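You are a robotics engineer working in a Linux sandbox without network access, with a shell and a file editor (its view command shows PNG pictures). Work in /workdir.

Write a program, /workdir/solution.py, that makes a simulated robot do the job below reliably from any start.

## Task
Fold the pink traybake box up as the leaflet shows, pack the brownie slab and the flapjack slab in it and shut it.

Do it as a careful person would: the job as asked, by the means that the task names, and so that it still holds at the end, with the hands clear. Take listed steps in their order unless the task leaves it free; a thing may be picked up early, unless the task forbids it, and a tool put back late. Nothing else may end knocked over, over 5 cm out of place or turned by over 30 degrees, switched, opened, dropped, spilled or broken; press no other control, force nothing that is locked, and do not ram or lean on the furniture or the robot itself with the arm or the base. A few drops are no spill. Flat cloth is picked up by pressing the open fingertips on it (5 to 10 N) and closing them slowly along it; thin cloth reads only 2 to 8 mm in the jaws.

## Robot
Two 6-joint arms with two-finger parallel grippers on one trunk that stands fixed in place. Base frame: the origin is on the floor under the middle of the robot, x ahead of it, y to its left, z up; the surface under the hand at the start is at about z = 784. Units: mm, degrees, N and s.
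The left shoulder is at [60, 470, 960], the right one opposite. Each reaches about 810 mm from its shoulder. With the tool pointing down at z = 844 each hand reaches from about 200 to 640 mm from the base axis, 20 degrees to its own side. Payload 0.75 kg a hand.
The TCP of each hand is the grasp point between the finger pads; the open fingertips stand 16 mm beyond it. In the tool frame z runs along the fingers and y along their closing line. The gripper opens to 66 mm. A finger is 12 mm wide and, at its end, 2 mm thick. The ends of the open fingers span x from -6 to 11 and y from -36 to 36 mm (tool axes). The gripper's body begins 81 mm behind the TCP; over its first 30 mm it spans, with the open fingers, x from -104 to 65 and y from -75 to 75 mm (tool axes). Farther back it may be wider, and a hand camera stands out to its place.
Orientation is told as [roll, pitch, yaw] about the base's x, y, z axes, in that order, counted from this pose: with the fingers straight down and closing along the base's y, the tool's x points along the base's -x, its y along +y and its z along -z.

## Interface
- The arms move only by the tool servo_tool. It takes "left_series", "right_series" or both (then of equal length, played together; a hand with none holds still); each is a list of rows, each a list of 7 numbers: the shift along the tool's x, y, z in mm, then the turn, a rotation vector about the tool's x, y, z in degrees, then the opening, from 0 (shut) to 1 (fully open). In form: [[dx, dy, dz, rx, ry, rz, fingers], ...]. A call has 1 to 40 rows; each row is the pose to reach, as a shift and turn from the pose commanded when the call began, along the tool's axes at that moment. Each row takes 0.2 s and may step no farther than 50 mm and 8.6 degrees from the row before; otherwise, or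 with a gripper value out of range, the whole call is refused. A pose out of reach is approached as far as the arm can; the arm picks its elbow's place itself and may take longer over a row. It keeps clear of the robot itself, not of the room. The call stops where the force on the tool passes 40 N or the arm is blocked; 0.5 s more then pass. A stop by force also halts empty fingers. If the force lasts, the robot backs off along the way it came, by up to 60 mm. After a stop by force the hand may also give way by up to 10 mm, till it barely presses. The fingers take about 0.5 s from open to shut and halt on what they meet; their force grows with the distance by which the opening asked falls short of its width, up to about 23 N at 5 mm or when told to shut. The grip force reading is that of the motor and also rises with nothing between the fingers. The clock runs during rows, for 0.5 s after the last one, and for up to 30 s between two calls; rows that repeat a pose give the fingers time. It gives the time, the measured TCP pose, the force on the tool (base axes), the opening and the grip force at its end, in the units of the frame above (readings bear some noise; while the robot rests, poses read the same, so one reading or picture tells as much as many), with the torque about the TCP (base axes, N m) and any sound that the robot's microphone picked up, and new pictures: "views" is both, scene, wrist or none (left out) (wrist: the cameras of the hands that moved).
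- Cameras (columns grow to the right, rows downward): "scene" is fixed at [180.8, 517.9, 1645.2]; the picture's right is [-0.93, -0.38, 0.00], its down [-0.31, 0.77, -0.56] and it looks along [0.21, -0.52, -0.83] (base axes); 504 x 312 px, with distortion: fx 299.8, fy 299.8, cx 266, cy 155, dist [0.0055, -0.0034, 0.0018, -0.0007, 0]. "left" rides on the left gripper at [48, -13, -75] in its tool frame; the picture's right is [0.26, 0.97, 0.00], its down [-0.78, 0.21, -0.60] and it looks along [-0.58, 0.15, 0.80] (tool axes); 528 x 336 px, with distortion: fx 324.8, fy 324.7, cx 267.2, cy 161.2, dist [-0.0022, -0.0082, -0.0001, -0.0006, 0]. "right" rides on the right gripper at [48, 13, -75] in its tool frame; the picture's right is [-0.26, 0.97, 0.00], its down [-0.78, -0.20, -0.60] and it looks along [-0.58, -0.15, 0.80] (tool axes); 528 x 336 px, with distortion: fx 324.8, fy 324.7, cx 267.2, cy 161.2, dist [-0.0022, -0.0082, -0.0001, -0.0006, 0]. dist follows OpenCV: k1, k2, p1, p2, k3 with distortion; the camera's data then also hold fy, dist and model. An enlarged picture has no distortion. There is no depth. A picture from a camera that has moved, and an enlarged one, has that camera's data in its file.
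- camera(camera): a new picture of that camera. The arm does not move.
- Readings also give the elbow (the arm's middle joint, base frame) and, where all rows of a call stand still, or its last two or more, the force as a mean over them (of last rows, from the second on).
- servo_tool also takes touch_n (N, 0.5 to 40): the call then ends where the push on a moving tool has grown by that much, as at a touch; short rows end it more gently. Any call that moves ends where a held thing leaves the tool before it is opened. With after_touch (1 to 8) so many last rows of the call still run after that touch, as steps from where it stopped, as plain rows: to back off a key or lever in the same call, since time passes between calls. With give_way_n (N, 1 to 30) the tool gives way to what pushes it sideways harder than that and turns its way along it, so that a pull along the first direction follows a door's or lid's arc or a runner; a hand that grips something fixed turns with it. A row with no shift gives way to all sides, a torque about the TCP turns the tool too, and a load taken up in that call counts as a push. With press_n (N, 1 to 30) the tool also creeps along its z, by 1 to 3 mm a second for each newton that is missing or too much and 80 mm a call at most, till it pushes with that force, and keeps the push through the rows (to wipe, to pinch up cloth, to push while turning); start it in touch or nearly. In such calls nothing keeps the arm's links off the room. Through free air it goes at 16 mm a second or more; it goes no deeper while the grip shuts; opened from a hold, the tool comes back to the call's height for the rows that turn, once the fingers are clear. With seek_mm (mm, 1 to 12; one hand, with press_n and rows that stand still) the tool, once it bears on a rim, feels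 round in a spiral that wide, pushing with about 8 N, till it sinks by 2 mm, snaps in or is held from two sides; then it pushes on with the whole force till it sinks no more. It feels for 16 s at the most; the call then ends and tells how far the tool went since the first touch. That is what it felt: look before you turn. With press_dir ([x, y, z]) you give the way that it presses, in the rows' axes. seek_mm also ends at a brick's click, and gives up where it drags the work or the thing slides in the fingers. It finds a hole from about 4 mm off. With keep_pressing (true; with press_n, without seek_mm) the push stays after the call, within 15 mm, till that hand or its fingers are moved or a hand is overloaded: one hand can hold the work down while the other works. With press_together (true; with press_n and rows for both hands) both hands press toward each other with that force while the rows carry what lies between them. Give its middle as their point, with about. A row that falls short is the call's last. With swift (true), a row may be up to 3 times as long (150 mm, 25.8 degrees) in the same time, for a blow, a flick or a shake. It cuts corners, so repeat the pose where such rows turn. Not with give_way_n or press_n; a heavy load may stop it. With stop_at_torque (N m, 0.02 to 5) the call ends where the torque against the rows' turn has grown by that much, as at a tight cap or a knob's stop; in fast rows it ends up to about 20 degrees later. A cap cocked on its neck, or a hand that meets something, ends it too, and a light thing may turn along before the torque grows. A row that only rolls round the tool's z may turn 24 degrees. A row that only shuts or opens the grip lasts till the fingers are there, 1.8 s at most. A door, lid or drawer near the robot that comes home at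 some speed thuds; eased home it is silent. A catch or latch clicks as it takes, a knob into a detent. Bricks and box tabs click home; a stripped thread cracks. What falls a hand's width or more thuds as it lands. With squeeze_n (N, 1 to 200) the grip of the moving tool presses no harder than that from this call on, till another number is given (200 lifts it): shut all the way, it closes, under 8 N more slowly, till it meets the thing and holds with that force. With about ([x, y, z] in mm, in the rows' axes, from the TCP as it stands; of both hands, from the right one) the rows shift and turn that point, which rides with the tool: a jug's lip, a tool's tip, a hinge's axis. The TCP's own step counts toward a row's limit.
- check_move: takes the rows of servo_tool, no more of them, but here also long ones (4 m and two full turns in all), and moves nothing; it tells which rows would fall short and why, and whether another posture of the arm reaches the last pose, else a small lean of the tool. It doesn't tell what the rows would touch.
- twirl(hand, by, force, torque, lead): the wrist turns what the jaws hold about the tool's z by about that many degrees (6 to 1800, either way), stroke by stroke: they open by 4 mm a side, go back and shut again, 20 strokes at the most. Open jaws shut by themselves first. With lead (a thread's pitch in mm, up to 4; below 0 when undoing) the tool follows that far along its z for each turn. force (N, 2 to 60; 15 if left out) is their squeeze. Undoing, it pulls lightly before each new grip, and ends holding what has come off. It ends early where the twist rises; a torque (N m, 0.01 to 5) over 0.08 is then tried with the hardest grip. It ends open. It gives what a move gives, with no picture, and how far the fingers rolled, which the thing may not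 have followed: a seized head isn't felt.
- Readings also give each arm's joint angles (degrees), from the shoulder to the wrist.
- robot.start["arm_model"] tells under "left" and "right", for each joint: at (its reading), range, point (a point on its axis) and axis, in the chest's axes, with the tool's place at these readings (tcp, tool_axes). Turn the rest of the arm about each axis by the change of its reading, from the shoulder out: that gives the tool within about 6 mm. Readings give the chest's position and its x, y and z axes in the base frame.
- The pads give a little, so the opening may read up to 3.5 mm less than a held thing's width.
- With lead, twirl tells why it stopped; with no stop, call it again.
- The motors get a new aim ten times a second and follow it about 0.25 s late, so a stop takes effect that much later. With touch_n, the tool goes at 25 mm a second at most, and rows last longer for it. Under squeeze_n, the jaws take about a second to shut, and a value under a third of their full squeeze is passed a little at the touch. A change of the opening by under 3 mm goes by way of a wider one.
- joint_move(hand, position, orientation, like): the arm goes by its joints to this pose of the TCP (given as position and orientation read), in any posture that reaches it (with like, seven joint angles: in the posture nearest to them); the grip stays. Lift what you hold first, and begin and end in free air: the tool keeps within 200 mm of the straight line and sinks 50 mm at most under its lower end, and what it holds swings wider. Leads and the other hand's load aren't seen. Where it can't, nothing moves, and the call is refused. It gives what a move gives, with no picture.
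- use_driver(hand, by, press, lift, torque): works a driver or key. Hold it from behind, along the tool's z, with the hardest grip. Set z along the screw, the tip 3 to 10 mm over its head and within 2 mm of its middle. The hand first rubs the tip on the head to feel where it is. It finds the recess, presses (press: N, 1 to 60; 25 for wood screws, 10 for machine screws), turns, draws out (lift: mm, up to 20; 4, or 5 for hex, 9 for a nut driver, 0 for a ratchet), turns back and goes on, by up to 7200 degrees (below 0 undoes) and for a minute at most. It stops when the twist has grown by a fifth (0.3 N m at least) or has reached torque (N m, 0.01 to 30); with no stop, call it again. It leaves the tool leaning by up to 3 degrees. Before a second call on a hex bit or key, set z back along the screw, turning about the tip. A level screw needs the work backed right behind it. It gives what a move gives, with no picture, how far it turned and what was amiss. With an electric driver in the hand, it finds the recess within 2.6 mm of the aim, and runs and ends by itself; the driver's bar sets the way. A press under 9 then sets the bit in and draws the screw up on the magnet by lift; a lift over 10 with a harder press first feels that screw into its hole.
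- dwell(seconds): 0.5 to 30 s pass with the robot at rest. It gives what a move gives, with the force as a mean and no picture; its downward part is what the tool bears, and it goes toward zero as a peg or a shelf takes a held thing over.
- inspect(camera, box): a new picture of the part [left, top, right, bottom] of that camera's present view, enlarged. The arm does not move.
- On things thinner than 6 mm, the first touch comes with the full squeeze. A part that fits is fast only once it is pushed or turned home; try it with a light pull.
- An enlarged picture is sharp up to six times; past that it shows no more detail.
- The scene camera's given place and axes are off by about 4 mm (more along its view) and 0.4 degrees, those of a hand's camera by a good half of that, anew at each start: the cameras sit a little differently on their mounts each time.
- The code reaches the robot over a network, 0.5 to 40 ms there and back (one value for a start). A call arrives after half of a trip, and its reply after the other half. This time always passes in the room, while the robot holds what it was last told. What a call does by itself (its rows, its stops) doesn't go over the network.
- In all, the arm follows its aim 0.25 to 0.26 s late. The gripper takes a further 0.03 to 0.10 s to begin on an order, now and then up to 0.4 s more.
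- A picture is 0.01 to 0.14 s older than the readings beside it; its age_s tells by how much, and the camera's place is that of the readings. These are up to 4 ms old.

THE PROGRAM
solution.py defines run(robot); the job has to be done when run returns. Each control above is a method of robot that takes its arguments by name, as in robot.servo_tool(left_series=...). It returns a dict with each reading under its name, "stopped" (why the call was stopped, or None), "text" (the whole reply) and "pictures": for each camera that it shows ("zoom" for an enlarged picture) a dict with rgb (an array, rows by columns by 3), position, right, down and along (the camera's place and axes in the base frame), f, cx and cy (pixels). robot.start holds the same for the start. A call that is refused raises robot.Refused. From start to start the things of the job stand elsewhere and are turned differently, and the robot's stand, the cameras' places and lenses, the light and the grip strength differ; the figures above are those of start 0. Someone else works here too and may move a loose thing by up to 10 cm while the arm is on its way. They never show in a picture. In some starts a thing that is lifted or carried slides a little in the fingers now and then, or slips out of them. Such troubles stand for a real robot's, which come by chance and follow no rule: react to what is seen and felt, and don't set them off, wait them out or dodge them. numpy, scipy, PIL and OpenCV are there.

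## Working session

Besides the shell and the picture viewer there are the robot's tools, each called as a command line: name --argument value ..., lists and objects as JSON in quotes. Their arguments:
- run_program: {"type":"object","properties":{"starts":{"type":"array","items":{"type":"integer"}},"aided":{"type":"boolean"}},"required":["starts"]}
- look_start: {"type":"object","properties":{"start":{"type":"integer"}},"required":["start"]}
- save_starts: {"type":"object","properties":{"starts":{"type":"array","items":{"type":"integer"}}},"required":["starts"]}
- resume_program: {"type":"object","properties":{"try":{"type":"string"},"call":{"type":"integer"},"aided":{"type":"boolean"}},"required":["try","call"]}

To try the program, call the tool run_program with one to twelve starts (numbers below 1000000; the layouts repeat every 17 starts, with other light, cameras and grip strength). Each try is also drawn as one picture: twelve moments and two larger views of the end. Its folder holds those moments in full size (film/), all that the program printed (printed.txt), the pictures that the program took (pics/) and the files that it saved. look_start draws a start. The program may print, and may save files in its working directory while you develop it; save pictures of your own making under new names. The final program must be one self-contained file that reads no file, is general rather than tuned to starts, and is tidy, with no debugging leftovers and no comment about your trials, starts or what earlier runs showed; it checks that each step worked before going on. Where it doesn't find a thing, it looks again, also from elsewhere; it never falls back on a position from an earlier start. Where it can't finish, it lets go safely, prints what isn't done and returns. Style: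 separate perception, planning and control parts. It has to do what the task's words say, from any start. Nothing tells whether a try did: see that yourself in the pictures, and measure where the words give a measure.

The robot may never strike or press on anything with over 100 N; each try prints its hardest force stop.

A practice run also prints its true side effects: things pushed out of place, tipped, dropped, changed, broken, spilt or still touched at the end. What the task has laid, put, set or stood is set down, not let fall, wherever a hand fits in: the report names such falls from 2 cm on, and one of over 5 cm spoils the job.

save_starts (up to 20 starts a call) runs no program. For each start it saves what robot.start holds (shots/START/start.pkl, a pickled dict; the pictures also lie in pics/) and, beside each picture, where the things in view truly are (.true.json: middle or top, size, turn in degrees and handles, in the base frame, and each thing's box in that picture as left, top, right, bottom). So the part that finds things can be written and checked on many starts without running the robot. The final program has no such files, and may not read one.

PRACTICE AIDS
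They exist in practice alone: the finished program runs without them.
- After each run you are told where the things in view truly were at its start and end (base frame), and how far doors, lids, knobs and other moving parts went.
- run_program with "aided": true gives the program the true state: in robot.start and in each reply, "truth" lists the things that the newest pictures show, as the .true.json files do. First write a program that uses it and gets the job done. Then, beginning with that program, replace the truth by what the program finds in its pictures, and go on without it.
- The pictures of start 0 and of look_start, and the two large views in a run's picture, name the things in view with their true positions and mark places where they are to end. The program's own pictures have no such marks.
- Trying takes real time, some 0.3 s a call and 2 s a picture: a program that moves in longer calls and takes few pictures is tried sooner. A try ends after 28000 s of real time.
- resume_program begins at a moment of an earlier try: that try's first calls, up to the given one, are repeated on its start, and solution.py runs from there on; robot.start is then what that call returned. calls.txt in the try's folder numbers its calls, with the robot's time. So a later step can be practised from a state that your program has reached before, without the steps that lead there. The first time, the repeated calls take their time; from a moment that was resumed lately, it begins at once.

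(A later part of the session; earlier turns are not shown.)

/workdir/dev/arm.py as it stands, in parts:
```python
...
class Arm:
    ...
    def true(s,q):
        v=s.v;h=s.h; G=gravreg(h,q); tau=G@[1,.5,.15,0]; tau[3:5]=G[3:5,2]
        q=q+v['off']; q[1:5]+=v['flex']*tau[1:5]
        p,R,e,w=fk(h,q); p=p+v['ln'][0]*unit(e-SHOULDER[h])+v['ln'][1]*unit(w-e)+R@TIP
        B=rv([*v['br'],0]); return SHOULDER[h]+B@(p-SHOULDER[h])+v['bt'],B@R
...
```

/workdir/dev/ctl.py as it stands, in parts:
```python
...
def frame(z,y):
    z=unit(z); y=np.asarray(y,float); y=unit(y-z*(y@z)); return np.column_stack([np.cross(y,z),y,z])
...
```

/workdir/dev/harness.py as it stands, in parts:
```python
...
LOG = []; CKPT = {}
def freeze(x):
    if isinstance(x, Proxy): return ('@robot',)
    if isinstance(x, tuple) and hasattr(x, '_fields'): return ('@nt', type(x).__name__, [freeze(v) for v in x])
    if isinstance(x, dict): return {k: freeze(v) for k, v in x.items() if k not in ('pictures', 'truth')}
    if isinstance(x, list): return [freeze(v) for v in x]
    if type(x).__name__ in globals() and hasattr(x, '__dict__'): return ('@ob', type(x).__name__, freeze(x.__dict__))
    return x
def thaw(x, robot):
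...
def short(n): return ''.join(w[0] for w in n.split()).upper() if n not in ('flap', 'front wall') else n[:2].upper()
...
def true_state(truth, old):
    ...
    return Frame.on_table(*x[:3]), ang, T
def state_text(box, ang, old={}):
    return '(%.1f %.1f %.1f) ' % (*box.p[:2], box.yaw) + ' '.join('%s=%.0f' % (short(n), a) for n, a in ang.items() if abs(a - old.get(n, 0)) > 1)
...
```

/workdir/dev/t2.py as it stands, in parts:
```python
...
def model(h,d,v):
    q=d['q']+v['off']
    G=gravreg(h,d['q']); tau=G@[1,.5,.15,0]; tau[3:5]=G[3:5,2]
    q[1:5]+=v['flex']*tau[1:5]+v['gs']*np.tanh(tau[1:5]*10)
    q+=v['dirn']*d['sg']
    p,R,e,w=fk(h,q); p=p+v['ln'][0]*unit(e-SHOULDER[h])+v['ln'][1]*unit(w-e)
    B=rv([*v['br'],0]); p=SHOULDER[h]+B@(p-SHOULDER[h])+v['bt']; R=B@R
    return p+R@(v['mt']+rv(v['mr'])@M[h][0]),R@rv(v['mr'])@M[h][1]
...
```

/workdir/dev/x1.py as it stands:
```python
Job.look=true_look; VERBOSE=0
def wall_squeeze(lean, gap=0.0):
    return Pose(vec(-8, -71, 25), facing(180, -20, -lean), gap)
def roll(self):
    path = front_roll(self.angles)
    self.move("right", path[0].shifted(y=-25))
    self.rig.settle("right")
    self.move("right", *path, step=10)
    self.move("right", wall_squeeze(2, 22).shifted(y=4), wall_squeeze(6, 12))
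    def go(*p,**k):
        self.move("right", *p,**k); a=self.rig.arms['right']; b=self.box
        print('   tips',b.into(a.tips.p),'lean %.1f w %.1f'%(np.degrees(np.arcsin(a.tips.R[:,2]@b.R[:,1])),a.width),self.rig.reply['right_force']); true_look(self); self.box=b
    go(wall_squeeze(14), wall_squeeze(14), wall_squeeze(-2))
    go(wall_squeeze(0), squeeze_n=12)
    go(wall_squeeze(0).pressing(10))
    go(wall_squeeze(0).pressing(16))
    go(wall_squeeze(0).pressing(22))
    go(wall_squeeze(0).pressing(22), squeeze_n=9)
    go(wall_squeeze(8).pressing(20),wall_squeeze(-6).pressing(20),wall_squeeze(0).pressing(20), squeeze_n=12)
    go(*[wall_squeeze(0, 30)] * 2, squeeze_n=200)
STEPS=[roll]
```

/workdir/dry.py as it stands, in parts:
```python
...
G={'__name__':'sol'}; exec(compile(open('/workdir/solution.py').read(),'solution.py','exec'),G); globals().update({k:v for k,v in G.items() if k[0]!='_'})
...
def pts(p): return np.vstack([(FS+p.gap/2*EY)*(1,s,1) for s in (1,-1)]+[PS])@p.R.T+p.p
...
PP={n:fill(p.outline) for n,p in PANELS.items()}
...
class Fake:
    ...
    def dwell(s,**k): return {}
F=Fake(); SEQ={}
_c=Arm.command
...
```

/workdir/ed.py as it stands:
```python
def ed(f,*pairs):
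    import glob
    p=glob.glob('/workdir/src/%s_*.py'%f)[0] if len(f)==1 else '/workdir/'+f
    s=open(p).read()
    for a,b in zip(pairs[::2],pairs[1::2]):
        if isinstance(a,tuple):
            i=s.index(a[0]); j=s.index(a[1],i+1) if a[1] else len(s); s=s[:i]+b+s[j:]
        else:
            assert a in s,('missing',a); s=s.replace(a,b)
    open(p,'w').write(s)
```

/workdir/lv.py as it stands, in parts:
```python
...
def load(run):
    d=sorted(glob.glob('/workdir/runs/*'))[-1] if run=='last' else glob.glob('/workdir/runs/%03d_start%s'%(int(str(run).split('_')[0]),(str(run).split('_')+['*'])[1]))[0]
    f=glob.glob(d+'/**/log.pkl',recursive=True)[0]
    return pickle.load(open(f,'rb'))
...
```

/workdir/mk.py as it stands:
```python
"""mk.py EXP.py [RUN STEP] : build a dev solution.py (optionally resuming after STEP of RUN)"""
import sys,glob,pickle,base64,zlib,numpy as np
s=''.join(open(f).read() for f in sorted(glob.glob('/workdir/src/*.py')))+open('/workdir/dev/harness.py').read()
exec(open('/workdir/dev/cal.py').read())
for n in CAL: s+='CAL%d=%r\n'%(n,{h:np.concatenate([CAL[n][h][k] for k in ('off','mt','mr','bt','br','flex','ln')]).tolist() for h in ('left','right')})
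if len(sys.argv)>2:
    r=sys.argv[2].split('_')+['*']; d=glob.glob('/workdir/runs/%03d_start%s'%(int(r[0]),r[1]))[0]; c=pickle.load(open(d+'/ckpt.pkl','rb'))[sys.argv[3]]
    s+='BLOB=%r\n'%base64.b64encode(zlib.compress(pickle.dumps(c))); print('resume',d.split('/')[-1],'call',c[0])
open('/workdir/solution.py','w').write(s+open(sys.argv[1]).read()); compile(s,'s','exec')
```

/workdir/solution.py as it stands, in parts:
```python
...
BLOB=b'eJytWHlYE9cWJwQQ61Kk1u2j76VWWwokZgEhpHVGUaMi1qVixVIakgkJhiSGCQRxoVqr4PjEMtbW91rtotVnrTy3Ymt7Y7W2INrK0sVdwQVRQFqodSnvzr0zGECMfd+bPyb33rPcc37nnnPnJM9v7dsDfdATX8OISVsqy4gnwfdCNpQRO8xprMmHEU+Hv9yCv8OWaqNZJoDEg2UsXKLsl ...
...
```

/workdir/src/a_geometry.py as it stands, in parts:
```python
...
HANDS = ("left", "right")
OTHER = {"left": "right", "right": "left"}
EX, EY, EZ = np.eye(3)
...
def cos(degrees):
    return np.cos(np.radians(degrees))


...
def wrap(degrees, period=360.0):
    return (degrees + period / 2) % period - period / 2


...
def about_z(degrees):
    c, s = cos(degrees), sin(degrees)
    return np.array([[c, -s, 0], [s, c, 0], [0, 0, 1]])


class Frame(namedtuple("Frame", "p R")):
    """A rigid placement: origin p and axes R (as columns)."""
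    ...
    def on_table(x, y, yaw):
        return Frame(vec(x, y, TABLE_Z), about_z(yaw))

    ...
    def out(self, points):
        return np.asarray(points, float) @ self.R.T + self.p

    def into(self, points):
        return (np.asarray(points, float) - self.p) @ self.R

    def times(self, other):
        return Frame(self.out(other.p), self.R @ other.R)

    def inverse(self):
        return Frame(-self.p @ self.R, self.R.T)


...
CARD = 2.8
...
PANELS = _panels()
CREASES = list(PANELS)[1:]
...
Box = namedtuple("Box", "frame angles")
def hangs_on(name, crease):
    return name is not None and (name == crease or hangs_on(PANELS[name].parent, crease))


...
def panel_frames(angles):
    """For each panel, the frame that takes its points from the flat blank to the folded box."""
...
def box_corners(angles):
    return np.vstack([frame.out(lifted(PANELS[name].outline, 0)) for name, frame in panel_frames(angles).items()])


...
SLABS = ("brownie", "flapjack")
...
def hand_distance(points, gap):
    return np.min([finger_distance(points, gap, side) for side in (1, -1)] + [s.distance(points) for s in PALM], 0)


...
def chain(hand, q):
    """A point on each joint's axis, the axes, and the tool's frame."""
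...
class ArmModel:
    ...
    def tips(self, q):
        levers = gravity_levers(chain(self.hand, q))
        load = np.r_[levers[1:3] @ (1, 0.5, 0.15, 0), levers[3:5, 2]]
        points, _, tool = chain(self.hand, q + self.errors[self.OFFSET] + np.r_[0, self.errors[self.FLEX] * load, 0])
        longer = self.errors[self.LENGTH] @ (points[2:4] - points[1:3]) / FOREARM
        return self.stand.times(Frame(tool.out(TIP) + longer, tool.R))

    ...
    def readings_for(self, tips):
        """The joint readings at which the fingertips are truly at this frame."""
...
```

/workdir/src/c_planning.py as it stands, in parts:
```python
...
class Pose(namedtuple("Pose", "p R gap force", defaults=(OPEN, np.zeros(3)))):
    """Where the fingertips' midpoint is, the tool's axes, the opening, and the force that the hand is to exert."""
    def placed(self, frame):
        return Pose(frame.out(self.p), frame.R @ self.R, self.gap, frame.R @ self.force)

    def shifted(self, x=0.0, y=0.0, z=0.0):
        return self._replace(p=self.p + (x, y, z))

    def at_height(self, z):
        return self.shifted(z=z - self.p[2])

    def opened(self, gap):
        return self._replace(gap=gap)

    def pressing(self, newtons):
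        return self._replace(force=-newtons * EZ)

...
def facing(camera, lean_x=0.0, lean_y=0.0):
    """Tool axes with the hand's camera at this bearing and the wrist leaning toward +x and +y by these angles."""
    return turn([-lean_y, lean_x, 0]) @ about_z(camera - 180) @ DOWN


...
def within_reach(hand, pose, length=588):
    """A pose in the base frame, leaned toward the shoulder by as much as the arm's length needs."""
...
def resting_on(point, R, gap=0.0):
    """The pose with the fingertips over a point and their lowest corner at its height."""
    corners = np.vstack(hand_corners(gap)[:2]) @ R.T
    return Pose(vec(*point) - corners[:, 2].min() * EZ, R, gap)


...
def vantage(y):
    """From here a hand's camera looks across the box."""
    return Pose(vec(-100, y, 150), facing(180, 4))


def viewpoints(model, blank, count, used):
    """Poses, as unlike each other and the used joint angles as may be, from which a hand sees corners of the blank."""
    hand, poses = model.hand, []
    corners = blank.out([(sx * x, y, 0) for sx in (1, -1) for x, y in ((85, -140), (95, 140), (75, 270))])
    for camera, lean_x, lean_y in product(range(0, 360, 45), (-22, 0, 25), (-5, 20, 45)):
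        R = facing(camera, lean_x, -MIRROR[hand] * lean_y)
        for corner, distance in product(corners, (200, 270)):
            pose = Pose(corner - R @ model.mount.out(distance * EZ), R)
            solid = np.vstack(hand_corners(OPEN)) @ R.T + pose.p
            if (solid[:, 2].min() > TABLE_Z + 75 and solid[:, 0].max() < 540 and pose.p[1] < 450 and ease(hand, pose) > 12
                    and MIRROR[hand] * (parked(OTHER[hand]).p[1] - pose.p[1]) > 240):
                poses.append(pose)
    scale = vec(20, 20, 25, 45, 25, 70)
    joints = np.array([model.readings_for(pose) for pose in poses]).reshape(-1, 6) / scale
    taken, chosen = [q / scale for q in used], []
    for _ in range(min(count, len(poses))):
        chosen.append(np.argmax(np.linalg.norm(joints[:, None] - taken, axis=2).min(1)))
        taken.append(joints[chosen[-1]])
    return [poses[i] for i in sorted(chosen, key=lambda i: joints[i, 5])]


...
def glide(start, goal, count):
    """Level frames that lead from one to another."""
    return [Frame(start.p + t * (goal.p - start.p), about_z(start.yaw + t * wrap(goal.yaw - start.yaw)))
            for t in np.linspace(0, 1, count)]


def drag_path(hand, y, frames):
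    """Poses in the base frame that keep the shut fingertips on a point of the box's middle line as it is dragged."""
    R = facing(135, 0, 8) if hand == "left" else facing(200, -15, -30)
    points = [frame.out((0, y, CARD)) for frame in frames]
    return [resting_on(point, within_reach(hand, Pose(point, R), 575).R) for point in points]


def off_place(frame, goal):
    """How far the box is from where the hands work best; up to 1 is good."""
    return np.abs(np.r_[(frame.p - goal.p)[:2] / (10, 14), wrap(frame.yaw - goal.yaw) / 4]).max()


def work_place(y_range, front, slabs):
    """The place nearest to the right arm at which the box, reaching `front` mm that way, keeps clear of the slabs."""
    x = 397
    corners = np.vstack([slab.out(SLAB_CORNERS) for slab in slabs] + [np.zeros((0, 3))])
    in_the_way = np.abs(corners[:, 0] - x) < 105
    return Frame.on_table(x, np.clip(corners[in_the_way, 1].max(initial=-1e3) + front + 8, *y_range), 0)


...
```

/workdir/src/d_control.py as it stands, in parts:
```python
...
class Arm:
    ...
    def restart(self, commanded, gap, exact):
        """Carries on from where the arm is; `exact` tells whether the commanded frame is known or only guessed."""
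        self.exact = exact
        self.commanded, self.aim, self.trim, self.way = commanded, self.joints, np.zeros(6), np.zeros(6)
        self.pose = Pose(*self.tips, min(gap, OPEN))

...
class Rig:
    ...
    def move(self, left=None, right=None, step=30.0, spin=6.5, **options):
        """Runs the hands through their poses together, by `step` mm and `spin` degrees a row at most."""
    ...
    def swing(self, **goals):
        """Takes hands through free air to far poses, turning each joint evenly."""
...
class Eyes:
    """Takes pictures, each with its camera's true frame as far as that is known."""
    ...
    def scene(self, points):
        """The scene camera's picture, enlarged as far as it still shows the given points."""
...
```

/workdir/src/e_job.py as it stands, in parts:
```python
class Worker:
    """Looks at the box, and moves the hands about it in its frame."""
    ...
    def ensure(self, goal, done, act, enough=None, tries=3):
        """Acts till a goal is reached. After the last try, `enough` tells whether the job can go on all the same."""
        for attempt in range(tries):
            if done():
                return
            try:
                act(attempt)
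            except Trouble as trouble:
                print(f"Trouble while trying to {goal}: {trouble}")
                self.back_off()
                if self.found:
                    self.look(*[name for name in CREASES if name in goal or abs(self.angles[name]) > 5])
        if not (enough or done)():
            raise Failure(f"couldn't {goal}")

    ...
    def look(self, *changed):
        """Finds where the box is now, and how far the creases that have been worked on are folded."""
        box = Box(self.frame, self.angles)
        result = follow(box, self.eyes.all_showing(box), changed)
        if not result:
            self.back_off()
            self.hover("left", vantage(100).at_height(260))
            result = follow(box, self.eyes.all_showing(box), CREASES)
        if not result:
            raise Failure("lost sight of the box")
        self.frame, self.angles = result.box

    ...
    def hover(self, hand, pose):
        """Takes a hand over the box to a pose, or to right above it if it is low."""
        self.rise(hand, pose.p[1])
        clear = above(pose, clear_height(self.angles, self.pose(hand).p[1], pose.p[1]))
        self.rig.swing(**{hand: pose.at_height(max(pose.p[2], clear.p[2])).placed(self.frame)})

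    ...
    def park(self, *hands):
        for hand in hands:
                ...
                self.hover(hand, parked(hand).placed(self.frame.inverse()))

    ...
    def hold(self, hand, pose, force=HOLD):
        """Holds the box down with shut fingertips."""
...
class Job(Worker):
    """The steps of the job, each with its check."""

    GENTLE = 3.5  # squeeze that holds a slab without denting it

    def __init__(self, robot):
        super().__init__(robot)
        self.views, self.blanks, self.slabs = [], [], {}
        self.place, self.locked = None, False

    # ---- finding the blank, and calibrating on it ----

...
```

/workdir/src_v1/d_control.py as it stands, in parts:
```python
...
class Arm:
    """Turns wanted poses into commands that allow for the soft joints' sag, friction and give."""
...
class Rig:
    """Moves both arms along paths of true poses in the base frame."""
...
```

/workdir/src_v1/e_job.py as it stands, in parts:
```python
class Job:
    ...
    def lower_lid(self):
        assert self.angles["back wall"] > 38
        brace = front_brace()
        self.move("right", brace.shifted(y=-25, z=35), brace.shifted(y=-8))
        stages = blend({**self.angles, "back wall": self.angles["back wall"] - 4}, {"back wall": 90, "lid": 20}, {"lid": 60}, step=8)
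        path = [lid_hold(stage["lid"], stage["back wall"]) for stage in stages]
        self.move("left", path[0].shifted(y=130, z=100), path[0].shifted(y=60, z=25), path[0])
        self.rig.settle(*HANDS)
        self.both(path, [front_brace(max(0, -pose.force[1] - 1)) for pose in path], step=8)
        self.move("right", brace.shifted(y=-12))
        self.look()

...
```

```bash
        self.slabs = {name: slab for name in SLABS if (slab := find_slab(picture, name))}

    def square_up(self):
        self.bring_to(work_place((185, 215), 201, self.slabs.values()))
        self.ensure("calibrate the arms", lambda: self.agreeing_views() >= 11, self.study_blank)

    def agreeing_views(self):
        return min(sum(view.hand == hand for view in self.views) for hand in HANDS)

    def find_blank(self):
        blank = self.look_around(lambda picture: find_blank([picture]))
        if not blank:
            raise Failure("couldn't find the flat box")
        self.frame, self.found = blank.frame, True
        return Box(self.frame, dict.fromkeys(CREASES, 0.0))

    def study_blank(self, _):
        """Both hands view the blank from several sides. That calibrates the arms, and then the scene camera."""
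        self.park(*HANDS)
        blank, views = self.find_blank(), list(self.views)
        for hand, arm in self.rig.arms.items():
            self.park(OTHER[hand])
            for pose in viewpoints(arm.model, blank.frame, 8, [arm.joints] + [view.joints for view in views if view.hand == hand]):
                self.rig.swing(**{hand: pose})
                views.append(View(hand, arm.joints, self.eyes.hand(hand, (10, 3)), len(self.blanks)))
        self.park(*HANDS)
        if off_place(self.find_blank().frame, blank.frame) > 0.4:
            raise Trouble("the box has been moved")
        models = {hand: arm.model for hand, arm in self.rig.arms.items()}
        models, self.blanks, self.views = calibrate(views, self.blanks + [blank], models)
        for hand, arm in self.rig.arms.items():
            arm.model = models[hand]
            arm.restart(arm.commanded, arm.pose.gap, arm.exact)
        self.frame = self.blanks[-1].frame
        picture = self.eyes.scene(self.frame.out(box_corners({})))
        picture.frame, picture.doubt = self.eyes.given_scene_frame, (6, 0.4)
        if locate_camera(picture, self.blanks[-1], 36) is not None:
            self.eyes.cameras["scene"].frame = picture.frame

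    # ---- moving the box to where both hands reach it ----

    def bring_to(self, place, slack=1.0):
        self.place = place
        self.ensure("bring the box within reach", lambda: off_place(self.frame, place) < slack, self.drag,
                    enough=lambda: off_place(self.frame, place) < 3, tries=3)

    def keep_in_place(self):
        self.bring_to(self.place, 2.2)

    def drag(self, _):
        if self.locked and ease("right", WALL_GRIP.placed(self.frame)) > 3:
            self.grip_wall()
            paths = {"right": [self.pose("right").placed(frame) for frame in glide(self.frame, self.place, 6)]}
        else:
            spots = {"left": 170, "right": -120}
            if self.angles["front wall"] > 15 or drag_path("right", -120, [self.frame])[0].R[2, 2] > -cos(56):
                spots = {"left": 170 if self.locked else 20}
                self.park("right")
            for hand, y in spots.items():
                self.hold(hand, drag_path(hand, y, [self.frame])[0].placed(self.frame.inverse()), 12)
            frames = glide(self.frame, self.place, 6)
            paths = {hand: [pose.pressing(12) for pose in drag_path(hand, y, frames)] for hand, y in spots.items()}
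        for hand, path in paths.items():
            pull = TABLE_FRICTION * -path[0].force[2] * units(path[-1].p - path[0].p)
            paths[hand] = [pose._replace(force=pose.force + pull) for pose in path] + path[-1:]
        self.rig.move(**paths, step=12, spin=3)
        self.frame = self.place
        self.look()

    # ---- folding ----

    def pinch(self, name, attempt):
        """Starts the crease of a flat panel, so that its edge stays off the table."""
        plan, roll = Pinch(name), 31
        down = plan.pose()
        self.keep_in_place()
        self.park("right")
        self.approach("left", down)
        self.move("left", down.shifted(z=18), down.shifted(z=10))
        self.rig.settle("left")
        self.move("left", down.shifted(z=3), down, down.pressing(20), step=5)
        self.move("left", *[down.pressing(20).opened(0)] * 2, squeeze_n=12 + 3 * attempt)
        gap = self.rig.arms["left"].width
        self.move("left", *[plan.pose(angle, gap).pressing(18).opened(0) for angle in np.linspace(0, roll, 10)])
        self.rig.wait(3)
        loose = Pose(*self.rig.arms["left"].tips, min(self.rig.arms["left"].width + 6, OPEN)).placed(self.frame.inverse())
        self.move("left", loose.pressing(8), loose.pressing(4), loose.shifted(z=4), loose.shifted(z=16),
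                  down.shifted(z=70), squeeze_n=200)
        self.angles[name] = rest_angle(roll)
        self.look(name)

    def start_crease(self, name):
        self.ensure(f"lift the {name} off the table", lambda: slope(name, self.angles) > 4.5,
                    lambda attempt: self.pinch(name, attempt), enough=lambda: True)

    def fold(self, name, plan, hold, to, seconds, good):
        """Folds a panel so far beyond its place that it springs back to there."""
        def act(attempt):
            if name in EDGES:
                self.start_crease(name)
            self.keep_in_place()
            self.hold("right", hold)
            self.stroke("left", plan(name, self.angles, to + 4 * attempt), seconds + 4 * attempt)
            self.angles[name] = rest_angle(to - 6)
            self.check_crease(name)

        self.ensure(f"fold the {name}", lambda: self.angles[name] > good, act, enough=lambda: self.angles[name] > good - 12)

    def check_crease(self, name):
        if name in EDGES:
            self.rise("left")
            self.look(name)
        else:
            self.hover("left", vantage(0.7 * PANELS[name].hinge[1] + 20))
            self.look(PANELS[name].parent, name)

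    def start_creases(self):
        for name in ("near side", "far side", "inner wall"):
            self.start_crease(name)

    def fold_sides(self):
        for side in SIDES:
            self.fold(f"{side} side", side_fold, HOLD_BASE, 151, 12, good=86)

    def fold_ears(self):
        for side in ("far", "near"):
            self.fold(f"{side} back ear", ear_fold, HOLD_BASE, 162, 9, good=83)
        for side in SIDES:
            self.fold(f"{side} front ear", ear_fold, HOLD_FRONT_WALL[side], 160, 8, good=76)

    def right_sides(self):
        names = ("far side", "near side")

        def act(_):
            self.keep_in_place()
            self.hold("right", HOLD_FRONT_WALL["far"])
            for name in names:
                self.stroke("left", side_nudge(name), 0.5)
                self.angles[name] = 89.0
            self.hover("left", vantage(0))
            self.look(*names)

        self.angles.update({name: min(self.angles[name], 85) for name in names})
        self.ensure("set the sides upright", lambda: min(map(self.angles.get, names)) > 86, act,
                    enough=lambda: min(map(self.angles.get, names)) > 78, tries=2)

    def raise_front(self):
        def act(_):
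            self.start_crease("inner wall")
            self.keep_in_place()
            self.hold("left", HOLD_TRAY)
            self.stroke("right", front_raise(self.angles), 8)
            self.angles.update(zip(FRONT, (50, 1, 12)))
            self.look(*FRONT)

        self.ensure("raise the front wall", lambda: self.angles["front wall"] > 35, act)

    def lock_front(self):
        self.bring_to(work_place((70, 100), 90, self.slabs.values()))
        self.ensure("lock the inner wall's tabs", lambda: self.locked, self.roll_front, tries=4)

    def roll_front(self, attempt):
        self.keep_in_place()
        self.hold("left", HOLD_BACK_WALL)
        start, *path = front_roll(self.angles)
        self.hover("right", start.shifted(y=-25))
        self.move("right", start.shifted(y=-20), start)
        self.rig.settle("right")
        self.move("right", *path, step=10)
        self.angles.update(dict.fromkeys(FRONT, 90.0))
        self.rig.clicks = 0
        self.move("right", wall_squeeze(2, 22).shifted(y=4), wall_squeeze(6, 12))
        for _ in range(3):
            # Rocking takes the tabs over the base to their slots; sliding down then draws them in.
            self.move("right", wall_squeeze(14), wall_squeeze(14), wall_squeeze(-2), squeeze_n=200)
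            self.move("right", wall_squeeze(0), squeeze_n=12)
            self.move("right", wall_squeeze(0).pressing(19))
            if self.rig.clicks >= 2:
                break
            self.move("right", *[wall_squeeze(0, 16)] * 2)
        self.move("right", *[self.pose("right").pressing(0).opened(30)] * 2, squeeze_n=200)
        self.rise("right")
        self.look(*FRONT)
        self.locked = self.angles["front wall"] > 80 and slope("inner wall", self.angles) > 235

    # ---- packing ----

    def pack(self):
        for name in SLABS:
            self.ensure(f"pack the {name}", lambda: self.packed(name), lambda _: self.pack_slab(name), tries=6)

    def packed(self, name):
        return name in self.slabs and in_berth(name, self.frame.inverse().times(self.slabs[name]))

    def sight_slab(self, name, expected):
        """Where the right hand's camera shows a lying slab; it should be near where it is expected."""
        picture = self.eyes.hand("right")
        slab = fit_slab(picture, name, expected, 0.5) or find_slab(picture, name)
        if not slab:
            raise Trouble(f"the {name} isn't where it was")
        in_tray = np.abs(self.frame.into(slab.p)[:2]).max() < 70
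        return Frame(vec(*slab.p[:2], TABLE_Z + CARD * in_tray), about_z(expected.yaw + wrap(slab.yaw - expected.yaw, 180)))

    def pack_slab(self, name):
        self.slabs.pop(name, None)
        self.keep_in_place()
        self.make_way("right", 50)
        slab = self.look_around(lambda picture: find_slab(picture, name))
        if not slab:
            raise Trouble(f"the {name} isn't to be seen")
        for _ in range(3):
            carry = slab_carry(slab, self.frame.times(BERTH[name]))
            to_box = carry.margin > 4
            if not to_box:
                carry = slab_carry(slab, Frame(slab.p - 70 * EX, slab.R), (-48, -36, -24, 24, 36, 48), (0, -5, 5, -10, 10))
            self.hover("right", carry.grip.opened(OPEN).placed(carry.frames[0]).placed(self.frame.inverse()))
            slab = self.sight_slab(name, carry.frames[0])
            if off_place(slab, carry.frames[0]) < 1.5:
                grip = self.pick_up(name, slab, carry.grip)
                self.set_down(name, grip, None if to_box else carry.frames[-1])
                return

    def pick_up(self, name, slab, grip):
        """Takes a slab in the right hand; gives the hand's pose in the slab's frame."""
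        wide = grip.opened(OPEN if slab.p[2] == TABLE_Z else SLAB[0] + 8)
        self.rig.move(right=[wide.shifted(z=z).placed(slab) for z in (40, 26)])
        self.rig.settle("right")
        seen = self.sight_slab(name, slab)
        if off_place(seen, slab) > 1.5:
            raise Trouble(f"the {name} has been moved")
        self.rig.move(right=[wide.shifted(z=z).placed(seen) for z in (22, 0)], step=12)
        grip = grip.opened(SLAB[0] - 6)
        self.rig.move(right=[grip.placed(seen)] * 3, squeeze_n=self.GENTLE)
        if abs(self.rig.arms["right"].width - SLAB[0]) > 4:
            raise Trouble(f"the {name} isn't in the jaws")
        self.rig.carrying = True
        return grip

    def set_down(self, name, grip, place):
        """Carries the held slab, no higher than need be, to a place on the table or, with none given, to its berth."""
        start = Frame(*self.rig.arms["right"].pose[:2]).times(Frame(*grip[:2]).inverse())
        self.look()
        place = place or self.frame.times(BERTH[name])
        frames = slab_way(start, place, self.frame)
        self.rig.move(right=[grip.placed(frame) for frame in frames])
        self.rig.settle("right")
        held = self.rig.arms["right"].tips.times(Frame(*grip[:2]).inverse())
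        seen = fit_slab(self.eyes.hand("right"), name, held, 0.3)
        if seen:
            grip = grip.shifted(y=-held.into(seen.p)[1])
        elif self.rig.arms["right"].width < SLAB[0] - 4:
            raise Trouble(f"the {name} has slipped out")
        self.rig.move(right=[grip.shifted(z=z).placed(place) for z in (frames[-1].p[2] - place.p[2], 24)], step=15)
        self.rig.settle("right")
        self.rig.move(right=[grip.pressing(1).placed(place)], step=8)
        self.rig.carrying = False
        self.rig.move(right=[grip.opened(SLAB[0] + 5).placed(place)] * 2, squeeze_n=200)
        self.rise("right")
        self.slabs[name] = self.sight_slab(name, place)
        self.look()

    # ---- shutting ----

    def fold_lid_panels(self):
        self.bring_to(Frame.on_table(405, -35, 0))
        for name in ("near wing", "far wing", "flap"):
            self.start_crease(name)
        for side in SIDES:
            self.fold(f"{side} wing", wing_fold, HOLD_LID, 160, 10, good=87)
        self.fold("flap", flap_fold, HOLD_LID, 110, 8, good=52)

    def raise_back(self):
        ears = [f"{side} back ear" for side in SIDES]

        def act(attempt):
            self.keep_in_place()
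            self.grip_wall()
            if self.angles["back wall"] < 15:
                self.hover("left", vantage(110))
                self.look(*ears)
                for name in ears:
                    if self.angles[name] < 83 or attempt:
                        self.stroke("left", ear_fold(name, self.angles, 104), 0.5)
            if slope("lid", self.angles) < 4:
                self.lift_lid()
            self.stroke("left", back_raise(self.angles), 10)
            self.angles.update(zip(BACK, (42, 9)))
            self.look(*BACK)

        self.ensure("raise the back wall and lid", lambda: self.angles["back wall"] > 33, act)

    def lift_lid(self):
        """Lifts the lid by its flap, so that its edge stays off the table."""
        path = flap_lift(self.angles)
        start = path[0].opened(40)
        self.hover("left", start.shifted(*(-40 * start.R[:, 2])))
        self.move("left", start.shifted(*(-40 * start.R[:, 2])), start, step=15)
        self.move("left", path[0], path[0])
        self.move("left", *path, step=15)
        self.rig.wait(3)
        self.move("left", *[path[-1].opened(OPEN)] * 3)
        self.angles["lid"] = 8.0
        self.look(*BACK)

    def is_shut(self):
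        return slope("lid", self.angles) > 173 and self.angles["back wall"] > 80 and self.angles["flap"] > 60

    def shut(self):
        def act(_):
            self.keep_in_place()
            self.lower_lid()
            self.tuck_flap()
            self.press_lid()

        self.ensure("shut the lid", self.is_shut, act)

    def lower_lid(self):
        brace = front_brace()
        self.rise("right")
        self.rig.swing(right=brace.shifted(y=-25, z=35).placed(self.frame))
        self.move("right", brace.shifted(y=-8))
        start = {"back wall": self.angles["back wall"] - 4, "lid": self.angles["lid"]}
        stages = blend(start, {"back wall": 90, "lid": max(20, start["lid"])}, {"lid": 60}, step=8)
        path = [lid_hold(stage["lid"], stage["back wall"]) for stage in stages]
        self.rig.swing(left=path[0].shifted(y=130, z=100).placed(self.frame))
        self.move("left", path[0].shifted(y=60, z=25), path[0])
        self.rig.settle(*HANDS)
        self.move_both(path, [front_brace(max(0, -pose.force[1] - 1)) for pose in path], step=8)
        self.move("right", brace.shifted(y=-12))
        self.angles.update(stages[-1])
        self.look("lid", "flap")

    def tuck_flap(self):
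        lid, flap = slope("lid", self.angles) - 90, self.angles["flap"]
        start = flap_tuck(lid, flap - 22, 0)
        self.move("right", front_brace().shifted(y=-35), start.shifted(y=-40), start)
        self.rig.settle("right")
        steps = np.linspace(0, 1, 7)
        self.move_both([lid_hold(60, brace=3.5 * t) for t in steps],
                       [flap_tuck(lid + t * (62 - lid), flap + t * (110 - flap), 4.5 * t) for t in steps], step=5)
        self.move_both([lid_hold(a, brace=3.5) for a in (65, 70, 75)], [flap_tuck(a, 110, 4.5) for a in (65, 70, 75)], step=5)
        self.move_both([lid_hold(76)] * 2, [flap_tuck(75, 100, 0), flap_tuck(75, 100, 0).shifted(y=-25, z=12)], step=8)

    def press_lid(self):
        self.move("left", *[lid_hold(a) for a in (80, 85, 90)], lid_hold(90).pressing(11), step=5)
        self.rig.wait(12)
        self.move("left", lid_hold(90).pressing(0), lid_hold(90).pressing(0).shifted(y=6, z=15), step=4)
        self.angles.update(dict.fromkeys(BACK, 90.0))
        self.hover("left", vantage(120))
        self.hover("right", vantage(-110))
        self.rig.wait(5)
        self.look(*BACK)


def run(robot):
    job = Job(robot)
    stages = [
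        ("the box isn't folded up", (job.survey, job.square_up, job.start_creases, job.fold_sides, job.fold_ears,
                                     job.right_sides, job.raise_front, job.lock_front)),
        ("the slabs aren't both packed", (job.pack,)),
        ("the lid isn't shut", (job.fold_lid_panels, job.raise_back, job.shut)),
    ]
    try:
        while stages:
            for step in stages[0][1]:
                step()
            del stages[0]
        print("The box is folded, packed and shut.")
    except (Failure, Trouble) as failure:
        print(f"Not done ({failure}): {', '.join(undone for undone, _ in stages)}.")
    finally:
        job.back_off()
E
python3 - <<'E'
import sys; sys.path.insert(0,'/workdir')
from ed import ed
ed('c','def in_berth(','''def slab_way(start, place, box):
    """Frames that lift a slab and take it to above a place: just over the other slab, and over the walls near the box."""
    frames = glide(start, place, 12)
    heights = [80 if np.abs(box.into(frame.p)[:2]).max() < 160 else 28 for frame in frames]
    return [Frame(vec(*frame.p[:2], TABLE_Z + max(heights[i:i + 2])), frame.R) for i, frame in enumerate(frames)]


def in_berth(''')
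ed('e','''            self.move(hand, self.pose(hand).opened(0), pose.at_height(self.pose(hand).p[2]).toward(self.pose(hand), 1).opened(0),
                      pose.shifted(z=14), pose.shifted(z=5), pose, pose.pressing(force))
''','''            shut = self.pose(hand).opened(0)
            self.move(hand, shut, shut, shut, pose.shifted(z=14), pose.shifted(z=5), pose, pose.pressing(force))
''')
E
```

```text
(no output)
```

```bash
cd /workdir && python3 - <<'E'
from ed import ed
ed('c',('def drag_path','def off_place'),'''def drag_path(hand, spot, frames):
    """Poses in the base frame that keep the shut fingertips on a spot of the box as it is dragged."""
    R = facing(135, 0, 8) if hand == "left" else facing(200, -15, -30)
    points = [frame.out((*spot, CARD)) for frame in frames]
    return [resting_on(point, within_reach(hand, Pose(point, R), 575).R) for point in points]


''')
ed('e',('            spots = {"left": 170, "right": -120}','        for hand, path in paths.items():'),'''            spots = {"left": (0, 170), "right": (0, -120)}
            if self.angles["front wall"] > 15 or drag_path("right", spots["right"], [self.frame])[0].R[2, 2] > -cos(56):
                spots = {"left": (0, 170 if self.locked else 20)}
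                self.park("right")
            for hand, spot in spots.items():
                self.hold(hand, drag_path(hand, spot, [self.frame])[0].placed(self.frame.inverse()), self.DRAG)
            frames = glide(self.frame, self.place, 6)
            paths = {hand: [pose.pressing(self.DRAG) for pose in drag_path(hand, self.pose(hand).p[:2], frames)] for hand in spots}
''','    GENTLE = 3.5','    DRAG = 12.0  # force with which fingertips bear on the box to drag it\n    GENTLE = 3.5',
'''                    self.look(*[name for name in CREASES if name in goal or abs(self.angles[name]) > 5])
''','''                    self.hover("left", OVERVIEW)
                    self.look(*[name for name in CREASES if name in goal or abs(self.angles[name]) > 5])
''','self.hover("left", vantage(100).at_height(260))','self.hover("left", OVERVIEW)',
'''        self.rig.swing(left=path[0].shifted(y=130, z=100).placed(self.frame))
''','''        self.hover("left", path[0].shifted(y=150, z=100))
''','self.move("left", path[0].shifted(y=60, z=25), path[0])','self.move("left", path[0].shifted(y=130, z=100), path[0].shifted(y=60, z=25), path[0])')
ed('c','def viewpoints(','OVERVIEW = vantage(70).at_height(250)\n\n\ndef viewpoints(')
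ed('dev/harness.py',('def state_text',''),'''def pose_text(f): return '(%.0f %.0f %.1f)' % (*f.p[:2], f.yaw)
class Proxy:
    def __init__(s, robot, n): s._r = robot; s.n = n; s.start = robot.start; s.Refused = robot.Refused; s.job = None; s.tag = ''; s.truth = {}
    def __getattr__(s, name):
        def call(**kw):
            r = getattr(s._r, name)(**kw); s.n += 1
            if name not in ('camera', 'inspect'): s.truth = {}
            s.truth.update({t['name']: t for t in r.get('truth') or [] if r.get('pictures')})
            LOG.append({'n': s.n, 'tag': s.tag, 'call': name, 'kw': kw, 'r': dict(r), 'at': where()})
            if r.get('heard'): print('  SOUND', s.n, r['heard'])
            if r.get('stopped') or 'out of reach' in r.get('text', ''): print('  STOP', s.n, where(), [l[:110] for l in r['text'].split('\\n') if 'reach' in l or 'stopped' in l])
            return r
        return call
def where(): return '/'.join([f.name for f in traceback.extract_stack() if f.name in vars(Job) or f.name in ('stroke', 'hold', 'grip_wall', 'hover', 'rise', 'back_off', 'settle')][-3:])
def truth_now(job):
    tr = list(job.rig.robot.truth.values())
    if not tr: return None, None, {}
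    box, ang, T = true_state(tr, job.__dict__.setdefault('true_angles', {})); job.true_angles = ang
    return box and job.__dict__.get('gauge', Frame(np.zeros(3), np.eye(3))).times(box), ang, T
def peek(job):
    old = dict(job.__dict__.get('true_angles', {})); job.eyes.scene(job.frame.out(box_corners(job.angles))); box, ang, T = truth_now(job)
    if box: print('  %d peek %s %s' % (job.rig.robot.n, pose_text(box), ' '.join('%s=%.0f' % (short(n), a) for n, a in ang.items() if abs(a - old.get(n, 0)) > 1)))
_follow = follow; JOB = []
def follow(box, pictures, changed):
    frames = [p.frame for p in pictures]; r = _follow(box, pictures, changed)
    if not JOB or 'find_blank' in where(): return r
    job = JOB[0]; old = dict(job.__dict__.get('true_angles', {})); tb, ang, T = truth_now(job); n = job.rig.robot.n
    LOG[-1]['look'] = freeze(dict(box=box, frames=frames, changed=changed, true=(tb and Box(tb, ang)), got=r and r.box))
    if not r: print('  %d LOST' % n); return r
    f, a = r.box; sd = dict(zip(CREASES, np.sqrt(np.diag(r.covariance))[3:])); o = ''
    if tb:
        e = np.r_[(f.p - tb.p)[:2], wrap(f.yaw - tb.yaw)]
        if np.abs(e * (1, 1, 2)).max() > 2.5: o += ' ERR%s' % e
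        for c in CREASES:
            if c in changed[-1:] or abs(ang[c] - old.get(c, 0)) > 3 or (abs(a[c] - ang[c]) > 5 and c in T and (c in changed or abs(a[c] - box.angles[c]) > 2)):
                o += ' %s=%.0f%s' % (short(c), ang[c], '' if c in T else '?') + ('(%+.0f~%.0f)' % (a[c] - ang[c], sd[c]) if abs(a[c] - ang[c]) > 2.5 else '')
    else: o += ''.join(' %s=%.0f~%.0f' % (short(c), a[c], sd[c]) for c in CREASES if c in changed or abs(a[c] - box.angles[c]) > 4)
    if r.matched.sum() < 0.65 * r.shown.sum(): o += ' poor%d/%d' % (r.matched.sum(), r.shown.sum())
    if off_place(f, job.__dict__.get('told', Frame.on_table(0, 0, 0))) > 0.5: o = ' ' + pose_text(f) + o; job.told = f
    if o: print('  %d %s%s' % (n, where().split('/')[-1][:8], o))
    return r
_calibrate = calibrate
def calibrate(views, blanks, models):
    m, b, v = _calibrate(views, blanks, models)
    if JOB:
        job = JOB[0]; job.__dict__.pop('gauge', None); tb = truth_now(job)[0]
        if tb: job.gauge = b[-1].frame.times(tb.inverse())
        print('  cal %d+%d/%d' % (*[sum(x.hand == h for x in v) for h in HANDS], len(views)), pose_text(b[-1].frame), tb and np.r_[(b[-1].frame.p - tb.p)[:2], b[-1].frame.yaw - tb.yaw])
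        LOG[-1]['cal'] = freeze(dict(models=m, blanks=b))
    return m, b, v
_fit_slab = fit_slab
def fit_slab(picture, name, slab, least=0.4):
    f = _fit_slab(picture, name, slab, least)
    if JOB:
        job = JOB[0]; t = job.rig.robot.truth.get(name + ' slab'); LOG[-1]['slab'] = freeze(dict(frame=picture.frame, name=name, slab=slab, got=f))
        o = 'none' if not f else pose_text(job.frame.inverse().times(f))
        if t and f:
            g = job.gauge.times(Frame(np.array(t['centre']) - 9 * EZ, about_z(t['yaw'] - 90))); e = np.r_[f.p - g.p, wrap(f.yaw - g.yaw, 180)]
            if np.abs(e).max() > 2.5 or t.get('tilt', 0) > 3: o += ' ERR%s tilt %s' % (e, t.get('tilt'))
            elif 'set_down' not in where(): return f
        print('  %d %s %s %s' % (job.rig.robot.n, where().split('/')[-1][:8], name[0], o))
    return f
_move = Rig.move
TRACE = []
def noisy_move(rig, left=None, right=None, **k):
    n = max(len(left or []), len(right or [])); job = JOB[0]
    if n > 1 and not DRY and where().split('/')[-1] in TRACE and 'swing' not in {f.name for f in traceback.extract_stack()}:
        for i in range(n):
            _move(rig, left and [left[min(i, len(left) - 1)]], right and [right[min(i, len(right) - 1)]], **k)
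            for h, p in zip(HANDS, (left, right)):
                a = rig.arms[h]
                if p: print('  %s%s e%s' % (h[0], job.frame.into(a.tips.p).round().astype(int), ((a.tips.p - a.pose.p) @ job.frame.R).round().astype(int)), end='')
            peek(job)
        return
    _move(rig, left, right, **k)
    if DRY: return
    LOG[-1]['arms'] = {h: dict(p=job.frame.into(a.tips.p), e=(a.tips.p - a.pose.p) @ job.frame.R, F=a.pose.force @ job.frame.R, w=a.width) for (h, a), p in zip(rig.arms.items(), (left, right)) if p}
    for h, a in LOG[-1]['arms'].items():
        if np.abs(a['e']).max() > VERBOSE and a['p'][2] < 140: print('  %d %s %s %s err %s w%.0f' % (rig.robot.n, where().split('/')[-1][:8], h[0], a['p'].round().astype(int), a['e'].round().astype(int), a['w']))
Rig.move = noisy_move
DRY = False; VERBOSE = 12; BLOB = None
ALL = 'survey square_up start_creases fold_sides fold_ears right_sides raise_front lock_front pack fold_lid_panels raise_back shut back_off'.split(); STEPS = ALL
def run(robot):
    so = sys.stdout
    if not DRY: sys.stdout = open('out.txt', 'w', 1)
    try:
        if BLOB:
            n, st = pickle.loads(zlib.decompress(base64.b64decode(BLOB))); rb = Proxy(robot, n); job = thaw(st, rb)
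        else:
            rb = Proxy(robot, 0); job = Job(rb)
        JOB[:] = [job]
        for step in STEPS:
            name = step if isinstance(step, str) else step.__name__; rb.tag = name
            print('==', name, rb.n, 't%.0f' % job.rig.reply['clock'])
            getattr(job, step)() if isinstance(step, str) else step(job)
            if not DRY: v = job.views; job.views = []; CKPT[name] = (rb.n, freeze(job)); job.views = v
        print('== end', rb.n, 't%.0f' % job.rig.reply['clock'])
    except Exception as e:
        print('EXC', repr(e), [(f.name, f.lineno) for f in traceback.extract_tb(e.__traceback__)][1:])
        if not DRY: peek(job)
    finally:
        if not DRY: pickle.dump(LOG, open('log.pkl', 'wb')); pickle.dump(CKPT, open('ckpt.pkl', 'wb')); sys.stdout.close(); sys.stdout = so
''')
ed('mk.py',("exec(open('/workdir/dev/cal.py')","if len(sys.argv)>2"),'')
ed('dry.py',("F=Fake()",""),'''F=Fake(); SEQ={}; F.t=0; F.mv=[]
_c=Arm.command
def command(a,pose,moving=True):
    SEQ.setdefault(a.hand,[]).append(pose); return _c(a,pose,moving)
Arm.command=command
def send(rig,commands,options):
    job=JOB[0]; n=len(next(iter(SEQ.values()))); W={}
    def note(k,v,lim):
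        if v<lim: W[k]=min(W.get(k,1e9),v)
    fr=panel_frames(job.angles); names=[f.name for f in traceback.extract_stack()]
    mv=[]; f=sys._getframe()
    while f:
        if f.f_code.co_name in('act','pinch') and 'name' in f.f_locals and not mv: mv=[f.f_locals['name']]
        f=f.f_back
    if 'raise_front' in names or 'roll_front' in names or 'grip_wall' in names: mv=['front wall']
    if {'lift_lid','lower_lid','tuck_flap','press_lid'}&set(names) or ('raise_back' in names and 'stroke' in names): mv=mv+['back wall']
    if 'swing' in names or 'hold' in names: mv=[]
    for i in range(n):
        P={h:SEQ[h][i] if h in SEQ else rig.arms[h].pose for h in HANDS}
        P={h:p.opened(60) if p.gap==0 and 'pinch' in names and h=='left' else p for h,p in P.items()}
        note('hands',hand_distance((pts(P['left'])-P['right'].p)@P['right'].R,P['right'].gap).min(),12)
        for h in SEQ:
            p=P[h]; X=pts(p); q=rig.arms[h].model.readings_for(p)
            note(h[0]+'.elbow',q[2],30); note(h[0]+'.q4',q[4],15); note(h[0]+'.q4max',124-q[4],4); note(h[0]+'.q3',172-abs(q[3]),40); note(h[0]+'.q5',172-abs(q[5]),12)
            note(h[0]+'.platform',np.maximum(X[:,0]-182,X[:,2]-833).min(),15); note(h[0]+'.palmz',X[-len(PS):,2].min()-784,20)
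            note(h[0]+'.leaflet',(590+(X[:,2]-784)*.35-X[:,0]).min(),0)
            if 'drag' not in names or 'hold' in names or 'grip_wall' in names:
                for m in PANELS:
                    Q=fr[m].out(PP[m])
                    if any(hangs_on(m,c) for c in mv) or Q[:,2].max()<4: continue
                    note(h[0]+':'+short(m),hand_distance((job.frame.out(Q)-p.p)@p.R,p.gap).min()-1.4,3)
    F.t+=.2*len(next(iter(commands.values())))+.5; rig.reply={'clock':F.t}
    if W: print('  ',where(),' '.join('%s=%.0f'%kv for kv in W.items()))
    for h,c in commands.items():
        a=rig.arms[h]; a.commanded=Frame(*c[-1][:2]); a.joints=a.model.readings_for(a.pose)
        a.width=max(a.pose.gap,56 if 'pinch' in names and 'park' not in names else 46 if a.pose.gap==40 and h=='right' else 8 if job.locked and h=='right' and 15<a.pose.p[2]-784<40 else 0)
    rig.clicks=2
    SEQ.clear()
Rig._send=send
def wait(rig,s): F.t+=s
Rig.wait=wait
def jump(rig,h,p):
    a=rig.arms[h]; a.joints=a.model.readings_for(p); a.restart(chain(h,a.joints).tool,a.pose.gap,True)
Rig.jump=jump
import json
N=int(sys.argv[1]); T={}
for c in ('scene','left','right'): T.update({t['name']:t for t in json.load(open('/workdir/shots/%d/pics/000_%s.true.json'%(N,c)))['things']})
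SL={n:Frame.on_table(*T[n+' slab']['centre'][:2],T[n+' slab']['yaw']-90) if n+' slab' in T else Frame.on_table(330,-150,0) for n in SLABS}
def look(job,*ch):
    for c in ch[-1:]:
        if job.angles[c]>80: job.angles[c]=89.
    if ch==('near back ear','far back ear'): job.angles.update(dict.fromkeys(ch,78.))
Worker.look=look
def study(job,_):
    job.park(*HANDS)
    if not job.found: t=T['pink traybake box']; job.frame=Frame.on_table(*t['centre'][:2],t['yaw']); job.found=True
    for hand,arm in job.rig.arms.items():
        job.park(OTHER[hand])
        for pose in viewpoints(arm.model,job.frame,8,[arm.joints]+[v.joints for v in job.views if v.hand==hand]):
            job.rig.swing(**{hand:pose}); job.views.append(View(hand,arm.joints,None,0))
    job.park(*HANDS)
Job.study_blank=study; Eyes.scene=Eyes.hand=lambda *a:None
G['find_slab']=lambda p,n:SL[n]
def fs(p,n,s,l): SL[n]=s; return s
G['fit_slab']=fs
if len(sys.argv)>2: G['STEPS']=sys.argv[2:]
if len(sys.argv)>2 and 'pack' in sys.argv:
    def skip(job): job.angles.update({n:90. for n in CREASES if not hangs_on(n,'back wall')}); job.locked=True; job.place=job.frame=work_place((70,100),90,job.slabs.values())
    G['STEPS']=['survey',skip,'pack']
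G['run'](F)
''')
E
echo "" > dev/x1.py; python3 mk.py dev/x1.py && time python3 dry.py 11
```

```text
== survey 0 t0
== square_up 0 t78
== start_creases 0 t182
== fold_sides 0 t238
   fold_sides/fold/stroke l.platform=15
   fold/stroke/settle l.platform=15
   fold_sides/fold/stroke l.platform=11
   fold_sides/fold/stroke hands=5
   fold_sides/fold/stroke hands=5
   fold_sides/fold/stroke l.leaflet=-2
   fold/stroke/settle l.leaflet=-2
   fold_sides/fold/stroke l.leaflet=-5
== fold_ears 0 t308
   hold/hover/rise r:NFE=0
   fold_ears/fold/stroke hands=11 l:NS=-2
   fold_ears/fold/stroke l:NS=-2
   fold_ears/fold/stroke l:FS=-2
   fold_ears/fold/stroke l:FS=-2
== right_sides 0 t432
== raise_front 0 t454
== lock_front 0 t485
   lock_front/roll_front r:NFE=-4
   lock_front/roll_front r:NFE=-3
   lock_front/roll_front r:NFE=-3
   lock_front/roll_front r:NFE=2
== pack 0 t523
   pack/pack_slab/set_down r:NS=0
   pack_slab/set_down/rise r:NS=0
   pack/pack_slab/hover r.leaflet=-7
   pack/pack_slab/pick_up r.leaflet=-26
   pack_slab/pick_up/settle r.leaflet=-26
   pack/pack_slab/pick_up r.leaflet=-35
   pack/pack_slab/pick_up r.leaflet=-35
   pack/pack_slab/set_down r.leaflet=-25
   pack/pack_slab/set_down r:FS=-1
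   pack_slab/set_down/rise r:FS=-1
== fold_lid_panels 0 t575
   bring_to/drag/grip_wall r:NFE=-1
   fold_lid_panels/fold/stroke l.q4=9
   fold_lid_panels/fold/stroke l.q4=9
== raise_back 0 t739
   raise_back/grip_wall r:NFE=-1
   raise_back/stroke hands=-10
   raise_back/stroke hands=-10
   raise_back/stroke hands=6
   raise_back/stroke hands=6
== shut 0 t819
   shut/lower_lid l.palmz=16
   shut/lower_lid/settle l.palmz=16
   shut/lower_lid l.palmz=16 r:FR=0
== back_off 0 t878
== end 0 t892
real	0m16.264s
user	0m16.085s
sys	0m0.248s
```

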